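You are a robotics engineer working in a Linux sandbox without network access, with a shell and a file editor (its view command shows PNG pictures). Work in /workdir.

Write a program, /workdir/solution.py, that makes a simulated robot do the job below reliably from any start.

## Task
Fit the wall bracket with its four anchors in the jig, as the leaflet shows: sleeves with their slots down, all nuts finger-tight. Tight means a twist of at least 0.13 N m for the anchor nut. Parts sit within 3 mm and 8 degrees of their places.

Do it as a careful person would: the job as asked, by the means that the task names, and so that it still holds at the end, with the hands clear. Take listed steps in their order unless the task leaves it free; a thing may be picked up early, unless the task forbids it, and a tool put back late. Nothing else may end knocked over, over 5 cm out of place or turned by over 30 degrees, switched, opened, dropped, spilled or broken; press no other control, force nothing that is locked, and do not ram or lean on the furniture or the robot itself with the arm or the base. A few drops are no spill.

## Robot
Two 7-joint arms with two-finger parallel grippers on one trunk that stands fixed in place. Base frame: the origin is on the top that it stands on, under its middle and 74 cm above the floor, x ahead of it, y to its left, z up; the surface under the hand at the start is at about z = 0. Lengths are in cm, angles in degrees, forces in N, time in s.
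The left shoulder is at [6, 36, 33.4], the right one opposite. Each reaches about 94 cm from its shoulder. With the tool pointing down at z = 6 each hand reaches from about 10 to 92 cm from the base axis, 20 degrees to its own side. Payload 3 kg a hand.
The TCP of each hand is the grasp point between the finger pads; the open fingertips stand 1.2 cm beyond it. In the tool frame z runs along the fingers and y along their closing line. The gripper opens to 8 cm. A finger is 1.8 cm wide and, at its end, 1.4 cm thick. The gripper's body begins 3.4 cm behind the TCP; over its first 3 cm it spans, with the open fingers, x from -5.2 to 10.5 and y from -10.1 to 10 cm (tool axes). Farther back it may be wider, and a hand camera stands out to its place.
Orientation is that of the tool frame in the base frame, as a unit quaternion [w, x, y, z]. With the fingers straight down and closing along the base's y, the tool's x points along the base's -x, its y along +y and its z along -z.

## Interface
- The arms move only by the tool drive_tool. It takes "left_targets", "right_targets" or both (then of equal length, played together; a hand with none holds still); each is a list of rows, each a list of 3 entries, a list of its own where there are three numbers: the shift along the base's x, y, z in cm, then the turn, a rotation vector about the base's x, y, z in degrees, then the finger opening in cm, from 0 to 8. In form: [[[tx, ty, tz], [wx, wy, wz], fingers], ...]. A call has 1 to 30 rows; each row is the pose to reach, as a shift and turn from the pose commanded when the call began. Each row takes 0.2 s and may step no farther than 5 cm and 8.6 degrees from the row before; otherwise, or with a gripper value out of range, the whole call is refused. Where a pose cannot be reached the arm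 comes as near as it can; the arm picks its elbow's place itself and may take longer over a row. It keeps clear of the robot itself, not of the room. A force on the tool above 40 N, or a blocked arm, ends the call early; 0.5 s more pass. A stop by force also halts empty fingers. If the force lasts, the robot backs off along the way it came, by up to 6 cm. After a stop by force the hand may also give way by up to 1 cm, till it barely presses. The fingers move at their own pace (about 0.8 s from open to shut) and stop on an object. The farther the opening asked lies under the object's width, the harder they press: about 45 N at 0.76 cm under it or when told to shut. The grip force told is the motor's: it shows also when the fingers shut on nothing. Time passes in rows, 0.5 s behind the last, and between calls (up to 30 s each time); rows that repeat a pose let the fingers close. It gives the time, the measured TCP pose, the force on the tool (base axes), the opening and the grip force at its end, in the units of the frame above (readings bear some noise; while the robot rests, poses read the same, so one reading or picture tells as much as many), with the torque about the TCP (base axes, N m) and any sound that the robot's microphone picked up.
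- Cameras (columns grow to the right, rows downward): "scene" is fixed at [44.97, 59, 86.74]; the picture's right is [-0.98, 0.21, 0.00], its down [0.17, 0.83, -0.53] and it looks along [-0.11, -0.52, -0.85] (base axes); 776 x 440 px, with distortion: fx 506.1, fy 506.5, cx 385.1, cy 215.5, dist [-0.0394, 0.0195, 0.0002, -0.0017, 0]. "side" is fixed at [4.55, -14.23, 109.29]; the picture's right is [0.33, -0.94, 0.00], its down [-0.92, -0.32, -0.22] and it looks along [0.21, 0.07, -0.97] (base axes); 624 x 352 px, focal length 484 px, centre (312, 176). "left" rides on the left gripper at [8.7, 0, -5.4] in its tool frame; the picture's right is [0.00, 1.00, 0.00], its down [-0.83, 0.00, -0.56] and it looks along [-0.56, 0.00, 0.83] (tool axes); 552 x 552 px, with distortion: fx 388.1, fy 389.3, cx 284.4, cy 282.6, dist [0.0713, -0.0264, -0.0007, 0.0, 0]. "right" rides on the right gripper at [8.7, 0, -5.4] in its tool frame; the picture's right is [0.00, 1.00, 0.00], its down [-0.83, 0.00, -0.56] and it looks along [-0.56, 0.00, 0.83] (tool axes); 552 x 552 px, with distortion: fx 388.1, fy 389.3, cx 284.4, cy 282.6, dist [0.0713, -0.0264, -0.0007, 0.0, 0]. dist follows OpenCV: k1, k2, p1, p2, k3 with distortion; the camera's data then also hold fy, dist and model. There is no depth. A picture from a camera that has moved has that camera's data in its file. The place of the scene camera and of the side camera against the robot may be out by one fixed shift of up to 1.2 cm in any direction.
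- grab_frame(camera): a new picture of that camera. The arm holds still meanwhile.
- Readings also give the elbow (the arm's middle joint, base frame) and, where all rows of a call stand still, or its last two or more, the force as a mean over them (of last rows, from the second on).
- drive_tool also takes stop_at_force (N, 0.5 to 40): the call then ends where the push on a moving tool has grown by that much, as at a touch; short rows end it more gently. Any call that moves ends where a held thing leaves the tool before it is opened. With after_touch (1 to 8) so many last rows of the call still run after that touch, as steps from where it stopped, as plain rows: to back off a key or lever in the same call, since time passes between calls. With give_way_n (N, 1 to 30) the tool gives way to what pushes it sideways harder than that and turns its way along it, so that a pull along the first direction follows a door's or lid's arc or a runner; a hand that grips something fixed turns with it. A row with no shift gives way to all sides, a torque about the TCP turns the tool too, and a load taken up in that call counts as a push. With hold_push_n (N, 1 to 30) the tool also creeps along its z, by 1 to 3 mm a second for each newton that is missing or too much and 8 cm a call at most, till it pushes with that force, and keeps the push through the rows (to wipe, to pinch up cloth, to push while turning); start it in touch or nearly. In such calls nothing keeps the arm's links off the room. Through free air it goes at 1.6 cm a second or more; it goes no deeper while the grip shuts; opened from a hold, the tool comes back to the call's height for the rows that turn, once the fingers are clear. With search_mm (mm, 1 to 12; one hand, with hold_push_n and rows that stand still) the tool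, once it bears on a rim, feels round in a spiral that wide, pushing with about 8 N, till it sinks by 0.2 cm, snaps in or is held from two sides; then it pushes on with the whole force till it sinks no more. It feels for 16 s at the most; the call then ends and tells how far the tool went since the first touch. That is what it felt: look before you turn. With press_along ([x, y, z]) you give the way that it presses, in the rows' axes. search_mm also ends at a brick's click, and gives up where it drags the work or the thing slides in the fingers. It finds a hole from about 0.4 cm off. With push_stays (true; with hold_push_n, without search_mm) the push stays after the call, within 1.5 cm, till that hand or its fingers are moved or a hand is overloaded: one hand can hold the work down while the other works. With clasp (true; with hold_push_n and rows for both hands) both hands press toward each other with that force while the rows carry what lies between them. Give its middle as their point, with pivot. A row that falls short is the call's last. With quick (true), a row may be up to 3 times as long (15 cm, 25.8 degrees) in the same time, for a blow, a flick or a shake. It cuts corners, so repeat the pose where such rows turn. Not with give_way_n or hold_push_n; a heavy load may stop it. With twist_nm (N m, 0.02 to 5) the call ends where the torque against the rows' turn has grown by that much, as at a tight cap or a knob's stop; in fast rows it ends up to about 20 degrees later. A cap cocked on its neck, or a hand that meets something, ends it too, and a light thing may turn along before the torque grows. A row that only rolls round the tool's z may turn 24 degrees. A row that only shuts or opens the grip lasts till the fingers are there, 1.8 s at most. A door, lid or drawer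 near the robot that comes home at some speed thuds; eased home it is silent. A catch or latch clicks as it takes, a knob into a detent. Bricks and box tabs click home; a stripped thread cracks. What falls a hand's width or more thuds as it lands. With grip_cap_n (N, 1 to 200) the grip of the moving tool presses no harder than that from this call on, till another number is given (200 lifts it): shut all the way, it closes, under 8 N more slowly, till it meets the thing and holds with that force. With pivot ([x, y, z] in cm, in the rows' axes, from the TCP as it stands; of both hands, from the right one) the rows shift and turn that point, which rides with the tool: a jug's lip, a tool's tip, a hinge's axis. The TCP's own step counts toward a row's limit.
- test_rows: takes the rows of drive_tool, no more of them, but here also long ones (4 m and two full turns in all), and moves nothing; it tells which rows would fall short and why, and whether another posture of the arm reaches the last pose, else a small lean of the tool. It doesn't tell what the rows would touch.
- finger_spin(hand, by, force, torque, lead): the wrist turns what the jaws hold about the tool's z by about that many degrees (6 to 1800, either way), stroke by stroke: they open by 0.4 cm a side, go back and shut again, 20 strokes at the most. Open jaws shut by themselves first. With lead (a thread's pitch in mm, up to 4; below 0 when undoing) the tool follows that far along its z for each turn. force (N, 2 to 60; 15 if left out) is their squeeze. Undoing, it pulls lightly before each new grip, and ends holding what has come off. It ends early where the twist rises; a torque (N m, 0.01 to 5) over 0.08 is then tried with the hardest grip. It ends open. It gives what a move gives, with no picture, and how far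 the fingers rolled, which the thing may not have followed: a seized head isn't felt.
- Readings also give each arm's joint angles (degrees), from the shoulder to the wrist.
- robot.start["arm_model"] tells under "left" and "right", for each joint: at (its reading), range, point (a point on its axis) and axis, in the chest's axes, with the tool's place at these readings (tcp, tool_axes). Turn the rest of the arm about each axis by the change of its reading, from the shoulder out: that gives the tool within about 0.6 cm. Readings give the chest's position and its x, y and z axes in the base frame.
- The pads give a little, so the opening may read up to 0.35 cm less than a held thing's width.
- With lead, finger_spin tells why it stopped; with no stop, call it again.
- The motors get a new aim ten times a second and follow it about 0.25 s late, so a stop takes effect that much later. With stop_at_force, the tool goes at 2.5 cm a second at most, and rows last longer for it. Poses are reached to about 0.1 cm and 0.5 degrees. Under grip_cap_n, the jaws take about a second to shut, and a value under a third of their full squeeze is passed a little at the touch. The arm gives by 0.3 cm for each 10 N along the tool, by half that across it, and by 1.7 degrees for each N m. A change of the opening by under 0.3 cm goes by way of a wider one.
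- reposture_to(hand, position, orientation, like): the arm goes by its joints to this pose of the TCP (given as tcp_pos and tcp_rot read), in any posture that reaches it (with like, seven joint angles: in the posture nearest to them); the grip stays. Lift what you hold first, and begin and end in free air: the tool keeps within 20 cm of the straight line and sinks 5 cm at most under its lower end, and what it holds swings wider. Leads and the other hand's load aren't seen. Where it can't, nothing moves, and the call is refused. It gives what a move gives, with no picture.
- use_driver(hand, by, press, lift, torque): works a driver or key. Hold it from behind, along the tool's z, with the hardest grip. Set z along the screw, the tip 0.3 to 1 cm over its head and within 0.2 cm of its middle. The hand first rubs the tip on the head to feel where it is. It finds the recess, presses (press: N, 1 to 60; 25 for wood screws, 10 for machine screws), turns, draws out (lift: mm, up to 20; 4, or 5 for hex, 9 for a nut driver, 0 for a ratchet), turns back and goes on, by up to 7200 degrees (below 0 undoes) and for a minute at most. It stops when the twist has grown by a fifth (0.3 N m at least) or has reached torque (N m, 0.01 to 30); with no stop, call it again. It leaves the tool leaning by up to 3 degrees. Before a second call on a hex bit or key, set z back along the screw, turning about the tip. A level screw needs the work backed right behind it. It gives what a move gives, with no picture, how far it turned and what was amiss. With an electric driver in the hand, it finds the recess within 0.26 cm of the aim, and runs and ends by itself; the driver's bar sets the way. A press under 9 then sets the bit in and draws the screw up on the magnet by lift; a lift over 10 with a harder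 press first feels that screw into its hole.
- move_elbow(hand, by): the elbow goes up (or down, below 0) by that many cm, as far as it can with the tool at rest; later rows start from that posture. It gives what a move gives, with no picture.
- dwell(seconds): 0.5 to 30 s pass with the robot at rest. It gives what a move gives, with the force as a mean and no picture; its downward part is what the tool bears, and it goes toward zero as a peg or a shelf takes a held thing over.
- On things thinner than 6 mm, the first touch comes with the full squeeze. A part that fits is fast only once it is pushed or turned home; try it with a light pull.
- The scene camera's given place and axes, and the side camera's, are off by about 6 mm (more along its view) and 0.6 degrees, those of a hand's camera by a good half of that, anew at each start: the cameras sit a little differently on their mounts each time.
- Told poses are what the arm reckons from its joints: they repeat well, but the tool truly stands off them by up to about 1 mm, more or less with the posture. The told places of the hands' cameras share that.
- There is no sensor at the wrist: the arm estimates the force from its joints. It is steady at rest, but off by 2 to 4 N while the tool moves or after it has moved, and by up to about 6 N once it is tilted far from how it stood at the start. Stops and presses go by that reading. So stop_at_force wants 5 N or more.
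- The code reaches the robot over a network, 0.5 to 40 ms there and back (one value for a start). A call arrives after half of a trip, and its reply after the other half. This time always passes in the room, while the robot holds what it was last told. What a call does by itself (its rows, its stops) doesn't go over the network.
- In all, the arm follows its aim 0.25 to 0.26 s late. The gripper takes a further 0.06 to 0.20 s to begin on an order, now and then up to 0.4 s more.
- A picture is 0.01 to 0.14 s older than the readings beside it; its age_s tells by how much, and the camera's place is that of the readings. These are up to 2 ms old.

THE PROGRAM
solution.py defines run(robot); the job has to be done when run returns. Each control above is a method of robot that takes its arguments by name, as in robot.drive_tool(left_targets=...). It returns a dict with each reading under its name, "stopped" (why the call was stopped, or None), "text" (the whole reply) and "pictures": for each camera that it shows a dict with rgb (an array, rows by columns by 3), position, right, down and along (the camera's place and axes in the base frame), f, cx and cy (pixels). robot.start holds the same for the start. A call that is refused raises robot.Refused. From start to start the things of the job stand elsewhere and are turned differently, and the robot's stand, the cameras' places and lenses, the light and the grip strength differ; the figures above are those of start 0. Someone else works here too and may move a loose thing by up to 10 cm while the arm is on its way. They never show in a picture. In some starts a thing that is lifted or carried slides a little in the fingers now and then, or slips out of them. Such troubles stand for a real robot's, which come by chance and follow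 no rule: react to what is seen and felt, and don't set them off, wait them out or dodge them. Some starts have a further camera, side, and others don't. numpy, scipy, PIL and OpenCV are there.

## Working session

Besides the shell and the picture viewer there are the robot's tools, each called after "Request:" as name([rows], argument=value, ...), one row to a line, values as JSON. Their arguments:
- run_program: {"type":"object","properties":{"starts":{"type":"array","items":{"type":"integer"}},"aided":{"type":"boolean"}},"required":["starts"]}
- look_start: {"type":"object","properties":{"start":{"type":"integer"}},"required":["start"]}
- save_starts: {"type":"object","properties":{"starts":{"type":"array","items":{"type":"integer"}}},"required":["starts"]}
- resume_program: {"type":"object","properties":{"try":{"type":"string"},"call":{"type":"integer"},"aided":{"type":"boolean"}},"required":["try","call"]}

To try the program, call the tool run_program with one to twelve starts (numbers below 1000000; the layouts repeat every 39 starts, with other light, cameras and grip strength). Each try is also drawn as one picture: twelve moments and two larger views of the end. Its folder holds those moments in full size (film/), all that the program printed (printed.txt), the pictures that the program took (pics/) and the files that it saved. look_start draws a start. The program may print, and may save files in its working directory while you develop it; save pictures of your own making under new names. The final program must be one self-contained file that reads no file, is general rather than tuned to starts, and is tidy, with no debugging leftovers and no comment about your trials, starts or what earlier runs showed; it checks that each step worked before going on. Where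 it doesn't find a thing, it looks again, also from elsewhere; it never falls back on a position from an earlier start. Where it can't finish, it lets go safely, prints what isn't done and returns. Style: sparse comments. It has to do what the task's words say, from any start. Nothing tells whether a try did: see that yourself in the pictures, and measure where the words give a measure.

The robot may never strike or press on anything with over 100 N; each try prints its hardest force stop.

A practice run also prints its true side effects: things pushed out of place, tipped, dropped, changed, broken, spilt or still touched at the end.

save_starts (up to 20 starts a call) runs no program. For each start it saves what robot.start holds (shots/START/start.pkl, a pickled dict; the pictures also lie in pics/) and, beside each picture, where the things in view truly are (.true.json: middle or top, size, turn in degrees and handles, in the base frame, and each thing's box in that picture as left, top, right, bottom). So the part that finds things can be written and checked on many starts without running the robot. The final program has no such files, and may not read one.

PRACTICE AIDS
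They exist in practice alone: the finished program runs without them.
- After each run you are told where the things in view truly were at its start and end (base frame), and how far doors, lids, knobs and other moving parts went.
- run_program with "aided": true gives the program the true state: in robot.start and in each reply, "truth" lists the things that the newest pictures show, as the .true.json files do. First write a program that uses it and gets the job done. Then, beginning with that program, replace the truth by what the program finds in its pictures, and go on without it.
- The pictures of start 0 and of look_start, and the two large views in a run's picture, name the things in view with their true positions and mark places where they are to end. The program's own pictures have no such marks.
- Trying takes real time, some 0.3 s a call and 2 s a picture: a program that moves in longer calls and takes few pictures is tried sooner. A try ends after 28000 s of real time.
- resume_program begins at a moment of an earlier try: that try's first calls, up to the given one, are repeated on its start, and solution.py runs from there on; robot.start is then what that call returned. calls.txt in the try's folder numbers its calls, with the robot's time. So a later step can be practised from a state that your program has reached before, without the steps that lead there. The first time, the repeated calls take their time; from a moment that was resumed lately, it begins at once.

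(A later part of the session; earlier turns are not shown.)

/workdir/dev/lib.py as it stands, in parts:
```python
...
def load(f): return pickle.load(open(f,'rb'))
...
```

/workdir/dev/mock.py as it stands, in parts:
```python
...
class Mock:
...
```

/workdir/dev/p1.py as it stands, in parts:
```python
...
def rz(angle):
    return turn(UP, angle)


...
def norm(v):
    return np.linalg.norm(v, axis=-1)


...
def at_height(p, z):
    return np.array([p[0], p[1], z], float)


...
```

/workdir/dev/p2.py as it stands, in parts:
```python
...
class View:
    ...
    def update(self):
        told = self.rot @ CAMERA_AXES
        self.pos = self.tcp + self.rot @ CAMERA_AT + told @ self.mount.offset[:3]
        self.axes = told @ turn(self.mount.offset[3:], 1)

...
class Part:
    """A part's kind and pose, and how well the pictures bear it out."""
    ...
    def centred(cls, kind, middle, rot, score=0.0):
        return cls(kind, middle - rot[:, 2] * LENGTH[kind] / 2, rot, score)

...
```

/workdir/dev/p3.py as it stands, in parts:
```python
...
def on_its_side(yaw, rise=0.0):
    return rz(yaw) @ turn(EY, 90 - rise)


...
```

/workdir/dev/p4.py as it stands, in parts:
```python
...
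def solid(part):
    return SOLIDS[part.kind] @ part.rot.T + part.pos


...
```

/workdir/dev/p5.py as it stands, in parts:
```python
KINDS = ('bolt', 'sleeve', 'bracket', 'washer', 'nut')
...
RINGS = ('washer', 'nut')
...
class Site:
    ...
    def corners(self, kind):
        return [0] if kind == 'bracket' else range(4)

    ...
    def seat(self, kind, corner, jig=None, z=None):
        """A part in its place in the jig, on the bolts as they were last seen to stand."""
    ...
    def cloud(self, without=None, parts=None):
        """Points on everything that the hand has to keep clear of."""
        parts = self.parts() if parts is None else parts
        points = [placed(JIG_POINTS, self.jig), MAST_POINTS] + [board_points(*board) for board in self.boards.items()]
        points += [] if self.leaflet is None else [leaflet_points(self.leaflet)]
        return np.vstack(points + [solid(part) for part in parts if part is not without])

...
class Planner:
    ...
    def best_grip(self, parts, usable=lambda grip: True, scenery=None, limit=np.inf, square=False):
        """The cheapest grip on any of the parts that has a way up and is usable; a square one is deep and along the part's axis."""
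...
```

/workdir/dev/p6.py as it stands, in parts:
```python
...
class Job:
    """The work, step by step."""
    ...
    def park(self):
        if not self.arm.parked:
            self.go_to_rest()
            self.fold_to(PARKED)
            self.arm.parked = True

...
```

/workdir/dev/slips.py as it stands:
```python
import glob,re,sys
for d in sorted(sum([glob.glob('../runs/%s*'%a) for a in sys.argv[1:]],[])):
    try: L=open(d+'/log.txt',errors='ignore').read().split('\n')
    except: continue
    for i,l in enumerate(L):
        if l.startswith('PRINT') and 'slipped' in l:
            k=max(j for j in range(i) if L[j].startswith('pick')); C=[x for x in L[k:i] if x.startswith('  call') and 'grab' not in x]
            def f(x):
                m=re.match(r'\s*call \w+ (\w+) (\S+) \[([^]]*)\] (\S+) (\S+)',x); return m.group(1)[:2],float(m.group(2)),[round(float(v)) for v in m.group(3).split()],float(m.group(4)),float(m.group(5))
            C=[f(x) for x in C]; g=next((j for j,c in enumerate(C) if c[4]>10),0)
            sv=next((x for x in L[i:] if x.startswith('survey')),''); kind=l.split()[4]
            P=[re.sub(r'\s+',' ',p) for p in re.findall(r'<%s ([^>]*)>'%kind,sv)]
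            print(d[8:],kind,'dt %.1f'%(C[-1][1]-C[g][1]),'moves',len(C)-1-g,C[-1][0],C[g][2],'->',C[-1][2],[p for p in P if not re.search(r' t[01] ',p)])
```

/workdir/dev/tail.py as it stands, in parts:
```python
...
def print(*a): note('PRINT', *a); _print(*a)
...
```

View /workdir/dev/v.png

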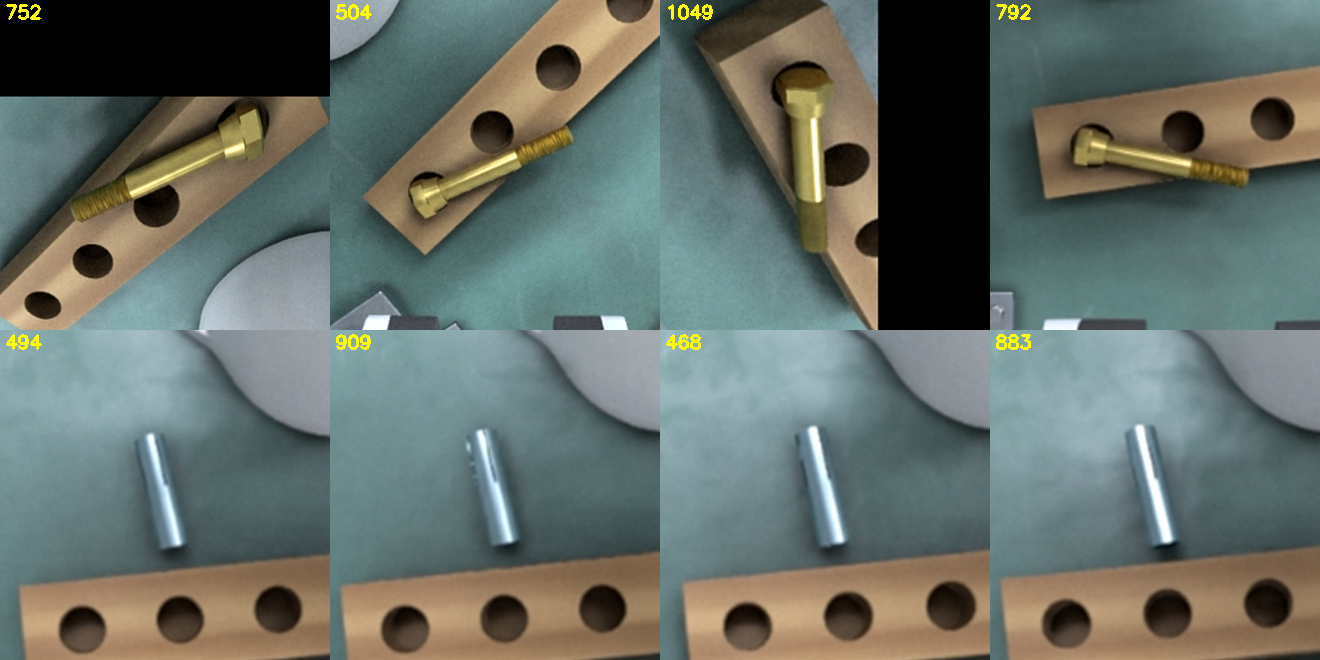

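```bash
cd /workdir/dev; cat mock.py; cat why.py; cat mm.sh; cat t_undo.py; python3 slips.py 020 | cut -c1-220;  python3 slips.py 018 | cut -c1-220
```

```text
from lib import *
import lib
START=load('/workdir/shots/39/start.pkl')
class Mock:
    class Refused(Exception): pass
    def __init__(s):
        s.start=dict(START); s.r={k:v for k,v in START.items() if k.startswith(HANDS)}; s.t=0; s.job=None; s.n=0
    def arm(s,h): return s.job.arms[HANDS.index(h)]
    def put(s,h,p,R,q):
        s.r[h+'_tcp_pos']=list(p); s.r[h+'_tcp_rot']=list(np.roll(Rotation.from_matrix(R).as_quat(),1)); s.r[h+'_joint angles']=list(q)
    def reply(s,**k): s.n+=1; return dict(s.r,clock=round(s.t,1),stopped=None,text='',**k)
    def drive_tool(s,**kw):
        h='left' if 'left_targets' in kw else 'right'; rows=kw[h+'_targets']; a=s.arm(h); p0,R0=a.pose(); q=a.joints(); assert 1<=len(rows)<=30,len(rows)
        pp,pR=p0,R0
        for sh,w,g in rows:
            p,R=p0+sh,turn(w,1)@R0
            if kw.get('stop_at_force')==6: p[2]=max(p[2],lowest(R,2))
            assert norm(p-pp)<=5 and (norm(rotvec(R@pR.T))<=8.6 or norm(R[:,2]-pR[:,2])<.01),(norm(p-pp),norm(rotvec(R@pR.T))); pp,pR=p,R
            qq,ok=a.kin.solve(p[None],R[None],q,14,0); q=qq[0]
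            if not ok[0]: print('   MOCK unreachable',p,q)
        s.t+=.2*len(rows)+.5; s.put(h,p,R,q)
        s.r[h+'_finger_gap']=g if g>0 else (s.width if a.held is None else a.width)
        if g==0 and a.cap<200: s.r[h+'_finger_gap']=2.1 if len(rows)>1 and p[2]<10.95 else 1.88
        return dict(s.reply(),stopped='touch' if kw.get('stop_at_force') in (6,7) else None)
    def reposture_to(s,hand,position,orientation,like):
        s.t+=1+np.abs(s.arm(hand).joints()-like).max()/50
        s.R=getattr(s,'R',0)+1; s.put(hand,position,Rotation.from_quat(np.roll(orientation,-1)).as_matrix(),like); return s.reply()
    def move_elbow(s,**k): return s.reply()
    def test_rows(s,**k): return dict(text='every row is in reach')
def simulate(d,verbose=False,setup=None):
    m=Mock(); job=m.job=Job(m); site=job.site
    site.jig,site.leaflet=d['jig'],d['leaflet']; site.boards.update(d['boards']); site.loose=[Part(*p) for p in d['loose']]
    for a in job.arms:
        a.jig=site.jig; job.arm=a; job.park()
    job.survey=lambda known=():None; job.surveys=1
    if not os.environ.get('R'): job.recover=getattr(Job,'stop',lambda s:(_ for _ in ()).throw(KeyError)).__get__(job)
    if setup: setup(job)
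    ap=job.approach
    def approach(grip): m.width=grip.width; return ap(grip)
    job.approach=approach
    t=time.time()
    try: job.assemble(); job.leave(); res='ok'
    except (Trouble,KeyError) as e: res='FAIL '+str(e)
    return res,'sim %.0f calls %d swings %d cpu %.0f'%(m.t,m.n,m.R,time.time()-t)
Arm.look=lambda s:None
lib.Tracer=lambda *a:None
lib.slot_side=lambda *a:1
lib.recognise=lambda tr,part:Part(part.kind,part.pos,part.rot,.9)
Job.check_load=lambda s:type('V',(),dict(tcp=s.arm.pose()[0],rot=s.arm.pose()[1]))
Job.watch_tips=lambda s,t:None
Job.confirm=lambda s,k,c:s.site.seat(k,c)
Job.inspect=lambda s:[]
def _note(*a):
    if str(a[0]).startswith(('pick','set aside','  travel')) or os.environ.get('V'): print(*a)
lib.note=_note
if __name__=='__main__':
    D=load('sites.pkl')
    for k in (map(int,sys.argv[1:]) if sys.argv[1:] else D):
        print('=====',k); print(k,*simulate(D[k]))
from mock import *
def draw(site,marks=(),sc=7):
    im=np.full((72*sc,130*sc,3),255,np.uint8); c=site.cloud(); c=c[np.argsort(c[:,2])]
    P=lambda p:(int((site.jig[1]+65-p[1])*sc),int((68-p[0])*sc))
    col=cv2.applyColorMap(u8(c[:,2]/14*255)[:,None],cv2.COLORMAP_JET)[:,0]
    for p,k in zip(c,col): cv2.circle(im,P(p),1,tuple(map(int,k[::-1])),-1)
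    for b in ((6.44,36),(6.44,-36)): cv2.circle(im,P(b),8*sc,(0,0,0),1)
    for m in marks: cv2.circle(im,P(m),2*sc,(255,0,255),1)
    return im
def why(job,part,corner=None,scenery=None):
    pl=job.planner; cloud=job.site.cloud(part,scenery); print('WHY',part); fl=job.site.floor(part)
    for style in grip_styles(part,fl):
        start=part.yaw if part.kind in ('bracket','nut') else heading(part.axis)*(part.tilt>20)
        R=np.array([tool(start+y,style.pitch) for y,_ in style.yaws]); p=np.array([grip_point(part,r,style,fl) for r in R])
        room=np.minimum(hand_room(cloud,p,R,style.width+style.slack),hand_room(cloud,p,R,style.width)); line='  %s best room %.2f (%d ok)'%(tuple(style._replace(yaws=style.yaws[0][0])),room.max(),(room>0).sum())
        if room.max()<0: continue
        for arm in job.arms:
            body=arm.body_room(p,R); q,ok=arm.kin.solve(p,R,arm.seeds(p,R),24); lr=arm.link_room(q,cloud); m=room>0
            G=[g for g in pl.grips(part,cloud,style) if g.arm is arm]; W=[g for g in G if pl.way_up(g,cloud)]
            I=[g for g in W if corner is not None and pl.insertion(arm,g.held,corner,part)]; D=[g for g in W[:2] if pl.deposit(arm,g.held,g.p,part)]
            line+=' | %s body %d ik %d link %d rate %d way %d ins %d dep %d'%(arm.hand[0],(m&(body>0)).sum(),(m&(body>0)&ok).sum(),(m&(body>0)&ok&(lr>0)).sum(),len(G),len(W),len(I),len(D))
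        print(line)
if __name__=='__main__':
    D=load('sites.pkl'); ims=[]; lib.note=lambda *a:None
    rec=Job.recover
    for k in map(int,sys.argv[1:]):
        def stop(job):
            kind=[k for k in KINDS if job.site.vacant(k)][0]; P=[p for p in job.site.loose if p.kind==kind]
            for p in P: why(job,p,job.site.vacant(kind)[0])
            ims.append(draw(job.site,[p.middle for p in P])); raise KeyError
        Job.stop=stop; print('=====',k)
        try: simulate(D[k])
        except KeyError: pass
    sheet(ims,'/tmp/w.png',2,1.0,sys.argv[1:])
#!/bin/bash
L=("$@"); n=${#L[@]}; h=$(( (n+1)/2 ))
(timeout 280 python3 -u mock.py ${L[@]:0:$h} > m1.txt 2>&1 &  timeout 280 python3 -u mock.py ${L[@]:$h} > m2.txt 2>&1; wait); cat m1.txt m2.txt | sed 's/cost \([0-9.]*\).*/c\1/; s/ s0\...>/>/' | grep -v "pitch 0 c[01]\|pitch -\?[12]0 c[01]" | cut -c1-150 | awk '/=====/{n=0} !/MOCK/ || n++<2' | grep "${G:-.}"
from mock import *
D=load('sites.pkl'); rng=np.random.default_rng(int(sys.argv[1]))
def setup(job):
    site=job.site; kind=rng.choice(['bolt','sleeve','sleeve','washer']); n=rng.integers(2,4)
    site.loose=[p for p in site.loose]
    for p in job.in_the_way():
        site.loose.remove(p); site.loose.append(Part(p.kind,[44+rng.uniform(-2,2),site.jig[1]+rng.choice([-1,1])*rng.uniform(32,44),0]))
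    for k in KINDS[:KINDS.index(kind)+1]:
        for c in site.corners(k):
            if k!=kind or c<n:
                site.fitted[k,c]=site.seat(k,c); site.loose.remove(next(p for p in site.loose if p.kind==k))
    site.loose.remove(next(p for p in site.loose if p.kind==kind))
    tree=cKDTree(site.cloud())
    while True:
        xy=site.jig[:3]+rng.uniform(-1,1,3)*[5,7,0]
        part=Part('washer',at_height(xy,DECK)) if kind=='washer' else Part.centred(kind,at_height(xy,2.0),on_its_side(rng.uniform(0,360),-2.4*(kind=='bolt')))
        pts=solid(part); c=site.cloud(); c=c[c[:,2]>1.5]
        if cKDTree(c[:,:2][c[:,2]<5]).query(pts[:,:2])[0].min()>0.25: break
    site.loose=[Part(p.kind,p.pos,p.rot) for p in site.loose]+[part]; print('-- dropped',part,'fitted',len(site.fitted))
for k in rng.choice(list(D),4,replace=False):
    print('=====',k); print(k,*simulate(D[k],setup=setup))
020_start331 sleeve dt 1.8 moves 1 dr [32, -7, 6] -> [32, -7, 18] []
020_start331 washer dt 5.2 moves 3 re [34, -48, 1] -> [44, -30, 21] []
020_start331 washer dt 2.0 moves 1 dr [45, -32, 1] -> [45, -32, 16] []
020_start337 bolt dt 6.1 moves 3 re [29, 46, 10] -> [29, 8, 25] ['[23.47 8.61 0.83] y-5 t89 s0.38']
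020_start337 nut dt 7.1 moves 3 re [28, -12, 1] -> [35, 2, 21] []
020_start342 bolt dt 3.7 moves 2 dr [14, 4, 10] -> [29, -7, 21] ['[ 30.01 -10.51 1.83] y-84 t93 s0.44']
018_start223 bolt dt 1.9 moves 1 dr [25, 51, 10] -> [25, 51, 22] []
018_start223 washer dt 9.0 moves 7 dr [18, -12, 3] -> [29, 13, 12] []
018_start224 bolt dt 49.3 moves 30 dr [24, 38, 10] -> [29, 13, 21] []
018_start225 sleeve dt 2.2 moves 1 dr [30, -14, 6] -> [30, -14, 18] ['[ 33.14 -12.78 1.97] y21 t89 s0.61']
018_start226 washer dt 4.1 moves 3 re [44, -6, 1] -> [41, -5, 21] []
018_start226 washer dt 1.5 moves 1 dr [44, -3, 1] -> [44, -3, 11] []
018_start251 bolt dt 1.8 moves 1 dr [20, 26, 10] -> [20, 26, 21] []
018_start251 nut dt 5.9 moves 3 re [19, -20, 1] -> [31, -5, 22] []
018_start251 nut dt 2.1 moves 1 dr [44, 22, 1] -> [44, 22, 17] []
018_start251 nut dt 7.1 moves 3 re [14, 1, 1] -> [24, 1, 21] []
018_start251 nut dt 3.3 moves 2 dr [18, 9, 1] -> [18, 9, 21] []
018_start251 nut dt 2.2 moves 1 dr [38, -10, 1] -> [38, -10, 17] []
018_start256 nut dt 5.3 moves 3 re [33, -20, 1] -> [25, 23, 21] []
```

```bash
cd /workdir/dev; cat > mc.py <<'E'
from mock import *
D=load('sites.pkl'); lib.note=lambda *a:None
def make(k):
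    d=D[k]; m=Mock(); job=m.job=Job(m); site=job.site
    site.jig,site.leaflet=d['jig'],d['leaflet']; site.boards.update(d['boards']); site.loose=[Part(*p) for p in d['loose']]
    for a in job.arms: a.jig=site.jig; job.arm=a; job.park()
    return job
def cases(seed,n):
    rng=np.random.default_rng(seed)
    for _ in range(n):
        k=rng.choice(list(D)); job=make(k); site=job.site; kind=rng.choice(['bolt','sleeve','sleeve','nut','washer'])
        src=[p for p in site.loose if p.kind==kind][rng.integers(4)]; n_in=rng.integers(4)
        for kk in KINDS[:KINDS.index(kind)+1]:
            for c in site.corners(kk):
                if kk!=kind or c<n_in: site.fitted[kk,c]=site.seat(kk,c)
        site.loose=[]; cloud=site.cloud(); tree=cKDTree(cloud[cloud[:,2]<4][:,:2])
        for _ in range(200):
            t=rng.uniform() if rng.uniform()<.4 else 0
            xy=src.middle*(1-t)+site.jig[:3]*t+rng.normal(0,4 if kind not in RINGS else 3,3)
            part=Part(kind,at_height(xy,0),rz(rng.uniform(0,60))) if kind in RINGS else Part.centred(kind,at_height(xy,.8),on_its_side(rng.uniform(0,360),-2.4*(kind=='bolt')))
            pts=solid(part)
            if tree.query(pts[:,:2])[0].min()>.3 and all(norm(pts[:,:2]-a.base[:2]).min()>8 for a in job.arms): break
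        site.loose=[part]; yield k,job,part
if __name__=='__main__':
    bad={k:[0,0] for k in KINDS}; t=time.time(); out=[]
    for i,(k,job,part) in enumerate(cases(int(sys.argv[1]),int(sys.argv[2]))):
        g=job.planner.best_grip([part]); bad[part.kind][1]+=1
        if g is None:
            bad[part.kind][0]+=1; out.append(i)
            c=job.site.cloud(part); print(i,k,part,'base %.1f'%min(norm(part.middle[:2]-a.base[:2]) for a in job.arms),'jig %.1f'%norm(part.middle[:2]-job.site.jig[:2]),'near %.1f'%cKDTree(c[:,:2]).query(solid(part)[:,:2])[0].min(),{n:round(norm(part.middle[:2]-b[:2])) for n,b in job.site.boards.items() if norm(part.middle[:2]-b[:2])<14},flush=True)
    print(bad,round(time.time()-t))
E
(timeout 400 python3 mc.py 1 250 > m1.txt 2>&1 & timeout 400 python3 mc.py 2 250 > m2.txt 2>&1; wait); cat m1.txt m2.txt | cut -c1-170
```

```text
0 11 <sleeve [39.92 24.12  0.8 ] y98 t90 s0.00> base 35.2 jig 10.0 near 0.6 {}
2 29 <sleeve [17.61 36.22  0.8 ] y-79 t90 s0.00> base 11.2 jig 23.2 near 4.3 {'rack': 12}
11 16 <sleeve [23.47 15.72  0.8 ] y-61 t90 s0.00> base 25.9 jig 8.9 near 0.3 {}
13 22 <bolt [14.01 41.2   0.8 ] y115 t92 s0.00> base 9.5 jig 26.6 near 0.7 {'rack': 7}
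16 5 <bolt [23.23 47.35  0.8 ] y120 t92 s0.00> base 20.6 jig 30.7 near 1.3 {'pegs': 13, 'rack': 6}
25 7 <nut [18.09  5.8   0.5 ] y29 t0 s0.00> base 31.7 jig 9.3 near 1.7 {}
28 32 <nut [ 9.34 -0.15  0.5 ] y49 t0 s0.00> base 35.3 jig 24.1 near 0.0 {}
32 14 <sleeve [23.16 22.6   0.8 ] y94 t90 s0.00> base 21.0 jig 10.0 near 1.7 {}
33 14 <bolt [20.45 48.37  0.8 ] y-63 t92 s0.00> base 19.1 jig 32.5 near 0.8 {'rack': 7}
53 7 <sleeve [14.42 23.87  0.8 ] y92 t90 s0.00> base 13.9 jig 24.3 near 5.3 {'rack': 10}
56 38 <sleeve [17.24 35.43  0.8 ] y-140 t90 s0.00> base 10.7 jig 22.9 near 3.9 {'rack': 13}
61 5 <washer [31.88  0.67  0.12] y0 t0 s0.00> base 42.9 jig 17.3 near 0.3 {'washers': 10}
75 27 <bolt [13.03  6.94  0.8 ] y-80 t92 s0.00> base 29.1 jig 21.0 near 0.8 {'rack': 8}
77 38 <washer [32.44  0.52  0.12] y37 t0 s0.00> base 43.4 jig 17.5 near 0.5 {'washers': 9}
82 14 <nut [24.5  26.87  0.5 ] y56 t0 s0.00> base 19.9 jig 11.6 near 0.4 {}
89 31 <sleeve [ 8.15 24.46  0.8 ] y-31 t90 s0.00> base 11.0 jig 29.0 near 6.8 {}
91 18 <bolt [13.49 47.41  0.8 ] y-71 t92 s0.00> base 14.0 jig 34.8 near 2.1 {'rack': 12}
99 35 <sleeve [42.06 23.53  0.8 ] y-92 t90 s0.00> base 37.5 jig 11.5 near 3.0 {}
105 13 <washer [34.74 -3.74  0.12] y24 t0 s0.00> base 42.3 jig 12.0 near 0.3 {'washers': 14}
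107 4 <sleeve [18.7  46.85  0.8 ] y-155 t90 s0.00> base 16.8 jig 31.7 near 0.7 {'rack': 9}
108 21 <washer [ 23.35 -10.1    0.12] y1 t0 s0.00> base 30.3 jig 11.8 near 1.3 {'washers': 14}
114 15 <sleeve [11.41 49.73  0.8 ] y-151 t90 s0.00> base 15.2 jig 37.9 near 11.0 {}
116 37 <bolt [17.2  32.63  0.8 ] y111 t92 s0.00> base 11.0 jig 37.7 near 0.7 {'rack': 9}
117 23 <sleeve [44.44 13.74  0.8 ] y-75 t90 s0.00> base 43.6 jig 13.7 near 4.8 {}
119 13 <sleeve [41.58  7.    0.8 ] y46 t90 s0.00> base 45.1 jig 9.6 near 0.8 {}
120 7 <sleeve [12.4  20.36  0.8 ] y-159 t90 s0.00> base 16.1 jig 22.7 near 5.6 {'rack': 14}
122 26 <bolt [17.46 36.21  0.8 ] y-106 t92 s0.00> base 11.0 jig 31.8 near 0.7 {'rack': 8}
130 2 <sleeve [ 26.26 -12.6    0.8 ] y142 t90 s0.00> base 30.1 jig 12.1 near 0.5 {}
131 20 <washer [27.22 -3.34  0.12] y34 t0 s0.00> base 38.1 jig 12.3 near 1.2 {}
136 28 <sleeve [44.76 22.45  0.8 ] y-96 t90 s0.00> base 40.4 jig 13.5 near 5.2 {}
144 6 <bolt [19.   32.76  0.8 ] y-90 t92 s0.00> base 12.8 jig 28.0 near 1.1 {'rack': 6}
145 9 <washer [26.54 -2.87  0.12] y58 t0 s0.00> base 38.1 jig 12.2 near 0.7 {}
149 37 <washer [23.52 -6.46  0.12] y31 t0 s0.00> base 33.5 jig 9.6 near 1.1 {}
154 20 <bolt [25.25 30.81  0.8 ] y57 t92 s0.00> base 19.3 jig 23.8 near 0.6 {'pegs': 9, 'rack': 5}
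160 7 <washer [ 27.95 -10.47   0.12] y37 t0 s0.00> base 32.8 jig 13.5 near 0.5 {'washers': 11}
162 23 <bolt [20.61 42.62  0.8 ] y26 t92 s0.00> base 15.9 jig 36.4 near 1.9 {'rack': 10}
168 19 <sleeve [26.16 -1.59  0.8 ] y-134 t90 s0.00> base 39.0 jig 12.0 near 0.3 {}
177 13 <washer [23.13  4.79  0.12] y5 t0 s0.00> base 34.8 jig 9.5 near 1.5 {}
181 14 <sleeve [10.86 46.56  0.8 ] y-147 t90 s0.00> base 12.1 jig 35.5 near 9.6 {}
183 2 <sleeve [19.76 36.62  0.8 ] y-72 t90 s0.00> base 13.3 jig 40.5 near 7.9 {}
185 27 <washer [ 36.5  -13.54   0.12] y4 t0 s0.00> base 37.1 jig 12.4 near 1.4 {}
198 0 <sleeve [21.12 28.52  0.8 ] y153 t90 s0.00> base 16.1 jig 32.4 near 1.9 {'rack': 14}
203 21 <bolt [22.44 19.73  0.8 ] y68 t92 s0.00> base 22.3 jig 23.7 near 1.4 {'pegs': 14, 'rack': 6}
204 8 <bolt [18.58 35.71  0.8 ] y-128 t92 s0.00> base 12.1 jig 22.2 near 1.2 {'rack': 9}
207 0 <washer [ 32.58 -18.4    0.12] y51 t0 s0.00> base 31.1 jig 16.4 near 0.5 {'washers': 9}
210 38 <sleeve [17.15 31.64  0.8 ] y1 t90 s0.00> base 11.3 jig 20.2 near 4.1 {}
212 26 <bolt [24.43 31.27  0.8 ] y-120 t92 s0.00> base 18.4 jig 24.5 near 0.4 {'pegs': 10, 'rack': 6}
213 20 <bolt [24.31 29.18  0.8 ] y59 t92 s0.00> base 18.8 jig 22.5 near 0.7 {'pegs': 11, 'rack': 5}
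217 22 <sleeve [15.41 19.67  0.8 ] y-154 t90 s0.00> base 18.0 jig 11.7 near 2.4 {}
223 7 <nut [12.12  3.09  0.5 ] y33 t0 s0.00> base 32.7 jig 14.8 near 2.8 {}
226 8 <sleeve [18.95 33.5   0.8 ] y-73 t90 s0.00> base 12.6 jig 20.3 near 4.3 {'rack': 11}
230 34 <bolt [ 2.28 19.34  0.8 ] y61 t92 s0.00> base 16.5 jig 36.5 near 2.7 {'rack': 11}
235 6 <sleeve [45.77  9.82  0.8 ] y-123 t90 s0.00> base 46.8 jig 13.9 near 0.6 {}
236 21 <sleeve [21.78  0.53  0.8 ] y-134 t90 s0.00> base 38.0 jig 10.5 near 1.5 {}
242 19 <bolt [13.79 19.39  0.8 ] y-121 t92 s0.00> base 17.5 jig 36.4 near 0.7 {'rack': 5}
243 14 <washer [14.04  1.77  0.12] y16 t0 s0.00> base 34.4 jig 24.2 near 0.6 {'washers': 13}
244 9 <bolt [22.76 24.    0.8 ] y-122 t92 s0.00> base 19.8 jig 18.5 near 0.3 {'rack': 8}
{'bolt': [17, 41], 'sleeve': [24, 103], 'bracket': [0, 0], 'washer': [12, 65], 'nut': [4, 41]} 50
7 32 <washer [31.72 -8.33  0.12] y21 t0 s0.00> base 36.9 jig 16.3 near 0.5 {'washers': 10}
11 17 <sleeve [23.67 10.64  0.8 ] y102 t90 s0.00> base 30.1 jig 8.8 near 0.9 {}
17 38 <sleeve [17.61 31.64  0.8 ] y-134 t90 s0.00> base 11.7 jig 19.9 near 3.7 {}
31 10 <sleeve [22.86  9.52  0.8 ] y57 t90 s0.00> base 30.5 jig 9.3 near 0.8 {'rack': 13}
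35 30 <nut [ 17.76 -28.03   0.5 ] y3 t0 s0.00> base 13.4 jig 21.5 near 0.4 {'washers': 12}
36 17 <bolt [19.7  41.75  0.8 ] y-112 t92 s0.00> base 14.7 jig 35.9 near 1.4 {'rack': 9}
51 37 <sleeve [23.78 -6.3   0.8 ] y100 t90 s0.00> base 33.8 jig 9.3 near 0.8 {}
63 7 <bolt [17.9  35.19  0.8 ] y97 t92 s0.00> base 11.4 jig 33.4 near 0.6 {'rack': 7}
64 35 <sleeve [17.34 47.41  0.8 ] y-166 t90 s0.00> base 16.2 jig 32.9 near 2.1 {'rack': 8}
81 21 <bolt [11.24  6.57  0.8 ] y22 t92 s0.00> base 29.1 jig 22.4 near 0.5 {'rack': 13}
93 16 <nut [28.03 29.9   0.5 ] y41 t0 s0.00> base 22.2 jig 12.6 near 0.7 {'rack': 12}
95 21 <washer [24.2  -6.91  0.12] y26 t0 s0.00> base 33.4 jig 9.2 near 0.4 {}
102 5 <bolt [ 7.49 53.81  0.8 ] y-4 t92 s0.00> base 18.5 jig 43.5 near 1.5 {}
103 35 <sleeve [23.49 20.55  0.8 ] y-118 t90 s0.00> base 22.5 jig 8.9 near 0.3 {}
106 38 <sleeve [19.72 32.76  0.8 ] y98 t90 s0.00> base 13.5 jig 19.2 near 3.4 {'rack': 14}
107 2 <nut [39.47 -0.17  0.5 ] y6 t0 s0.00> base 48.2 jig 7.6 near 0.3 {}
115 16 <washer [6.54 3.84 0.12] y54 t0 s0.00> base 31.5 jig 29.2 near 0.1 {'washers': 11}
118 2 <sleeve [41.64 11.04  0.8 ] y-66 t90 s0.00> base 42.7 jig 16.2 near 0.4 {'pegs': 14}
119 1 <sleeve [47.92 16.35  0.8 ] y48 t90 s0.00> base 45.6 jig 18.0 near 1.2 {}
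124 14 <sleeve [12.53 47.2   0.8 ] y-47 t90 s0.00> base 13.3 jig 35.1 near 8.5 {'rack': 14}
126 38 <washer [33.4   4.65  0.12] y29 t0 s0.00> base 40.8 jig 13.4 near 0.8 {'washers': 12}
128 27 <sleeve [26.02 22.02  0.8 ] y81 t90 s0.00> base 23.6 jig 24.7 near 0.3 {'pegs': 5, 'rack': 12}
132 27 <bolt [22.32 11.69  0.8 ] y-106 t92 s0.00> base 28.4 jig 16.8 near 0.4 {'rack': 5}
142 9 <bolt [35.69 20.42  0.8 ] y165 t92 s0.00> base 32.8 jig 13.0 near 1.1 {'pegs': 13}
147 28 <sleeve [16.62 32.64  0.8 ] y-82 t90 s0.00> base 10.5 jig 21.2 near 6.4 {}
151 27 <bolt [11.49  7.41  0.8 ] y-76 t92 s0.00> base 28.3 jig 22.6 near 1.9 {'rack': 9}
152 18 <nut [ 7.41 -0.96  0.5 ] y7 t0 s0.00> base 34.3 jig 31.1 near 0.1 {}
173 5 <bolt [16.76 56.11  0.8 ] y-148 t92 s0.00> base 23.2 jig 41.1 near 0.9 {'rack': 13}
175 23 <bolt [23.48 12.21  0.8 ] y82 t92 s0.00> base 28.7 jig 9.5 near 1.1 {}
180 9 <bolt [17.45 32.1   0.8 ] y60 t92 s0.00> base 11.4 jig 28.2 near 0.8 {'rack': 6}
201 14 <sleeve [40.98 15.13  0.8 ] y107 t90 s0.00> base 39.9 jig 9.4 near 1.2 {}
212 12 <bolt [22.63  5.98  0.8 ] y2 t92 s0.00> base 33.5 jig 13.7 near 1.1 {'rack': 12}
214 23 <bolt [14.27 44.93  0.8 ] y-18 t92 s0.00> base 12.4 jig 41.0 near 6.5 {}
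215 3 <sleeve [17.08 26.94  0.8 ] y-81 t90 s0.00> base 13.5 jig 17.4 near 2.8 {}
218 14 <bolt [18.31 52.62  0.8 ] y-37 t92 s0.00> base 21.0 jig 37.2 near 0.7 {'rack': 11}
220 0 <bolt [12.04 13.96  0.8 ] y-102 t92 s0.00> base 22.1 jig 25.5 near 0.9 {'rack': 6}
226 28 <bolt [27.12 31.8   0.8 ] y-162 t92 s0.00> base 20.9 jig 14.6 near 0.4 {'rack': 12}
228 3 <sleeve [17.75 28.46  0.8 ] y-27 t90 s0.00> base 13.2 jig 17.7 near 2.4 {'rack': 14}
231 27 <bolt [23.25  7.77  0.8 ] y106 t92 s0.00> base 32.2 jig 13.1 near 0.3 {'rack': 8}
239 25 <sleeve [41.62 12.84  0.8 ] y-56 t90 s0.00> base 41.7 jig 9.6 near 1.1 {}
244 0 <bolt [24.88  7.88  0.8 ] y30 t92 s0.00> base 33.0 jig 12.1 near 0.8 {'rack': 10}
247 28 <bolt [16.82 41.83  0.8 ] y-32 t92 s0.00> base 12.2 jig 28.2 near 2.2 {'rack': 9}
{'bolt': [18, 54], 'sleeve': [16, 104], 'bracket': [0, 0], 'washer': [4, 45], 'nut': [4, 47]} 60
```

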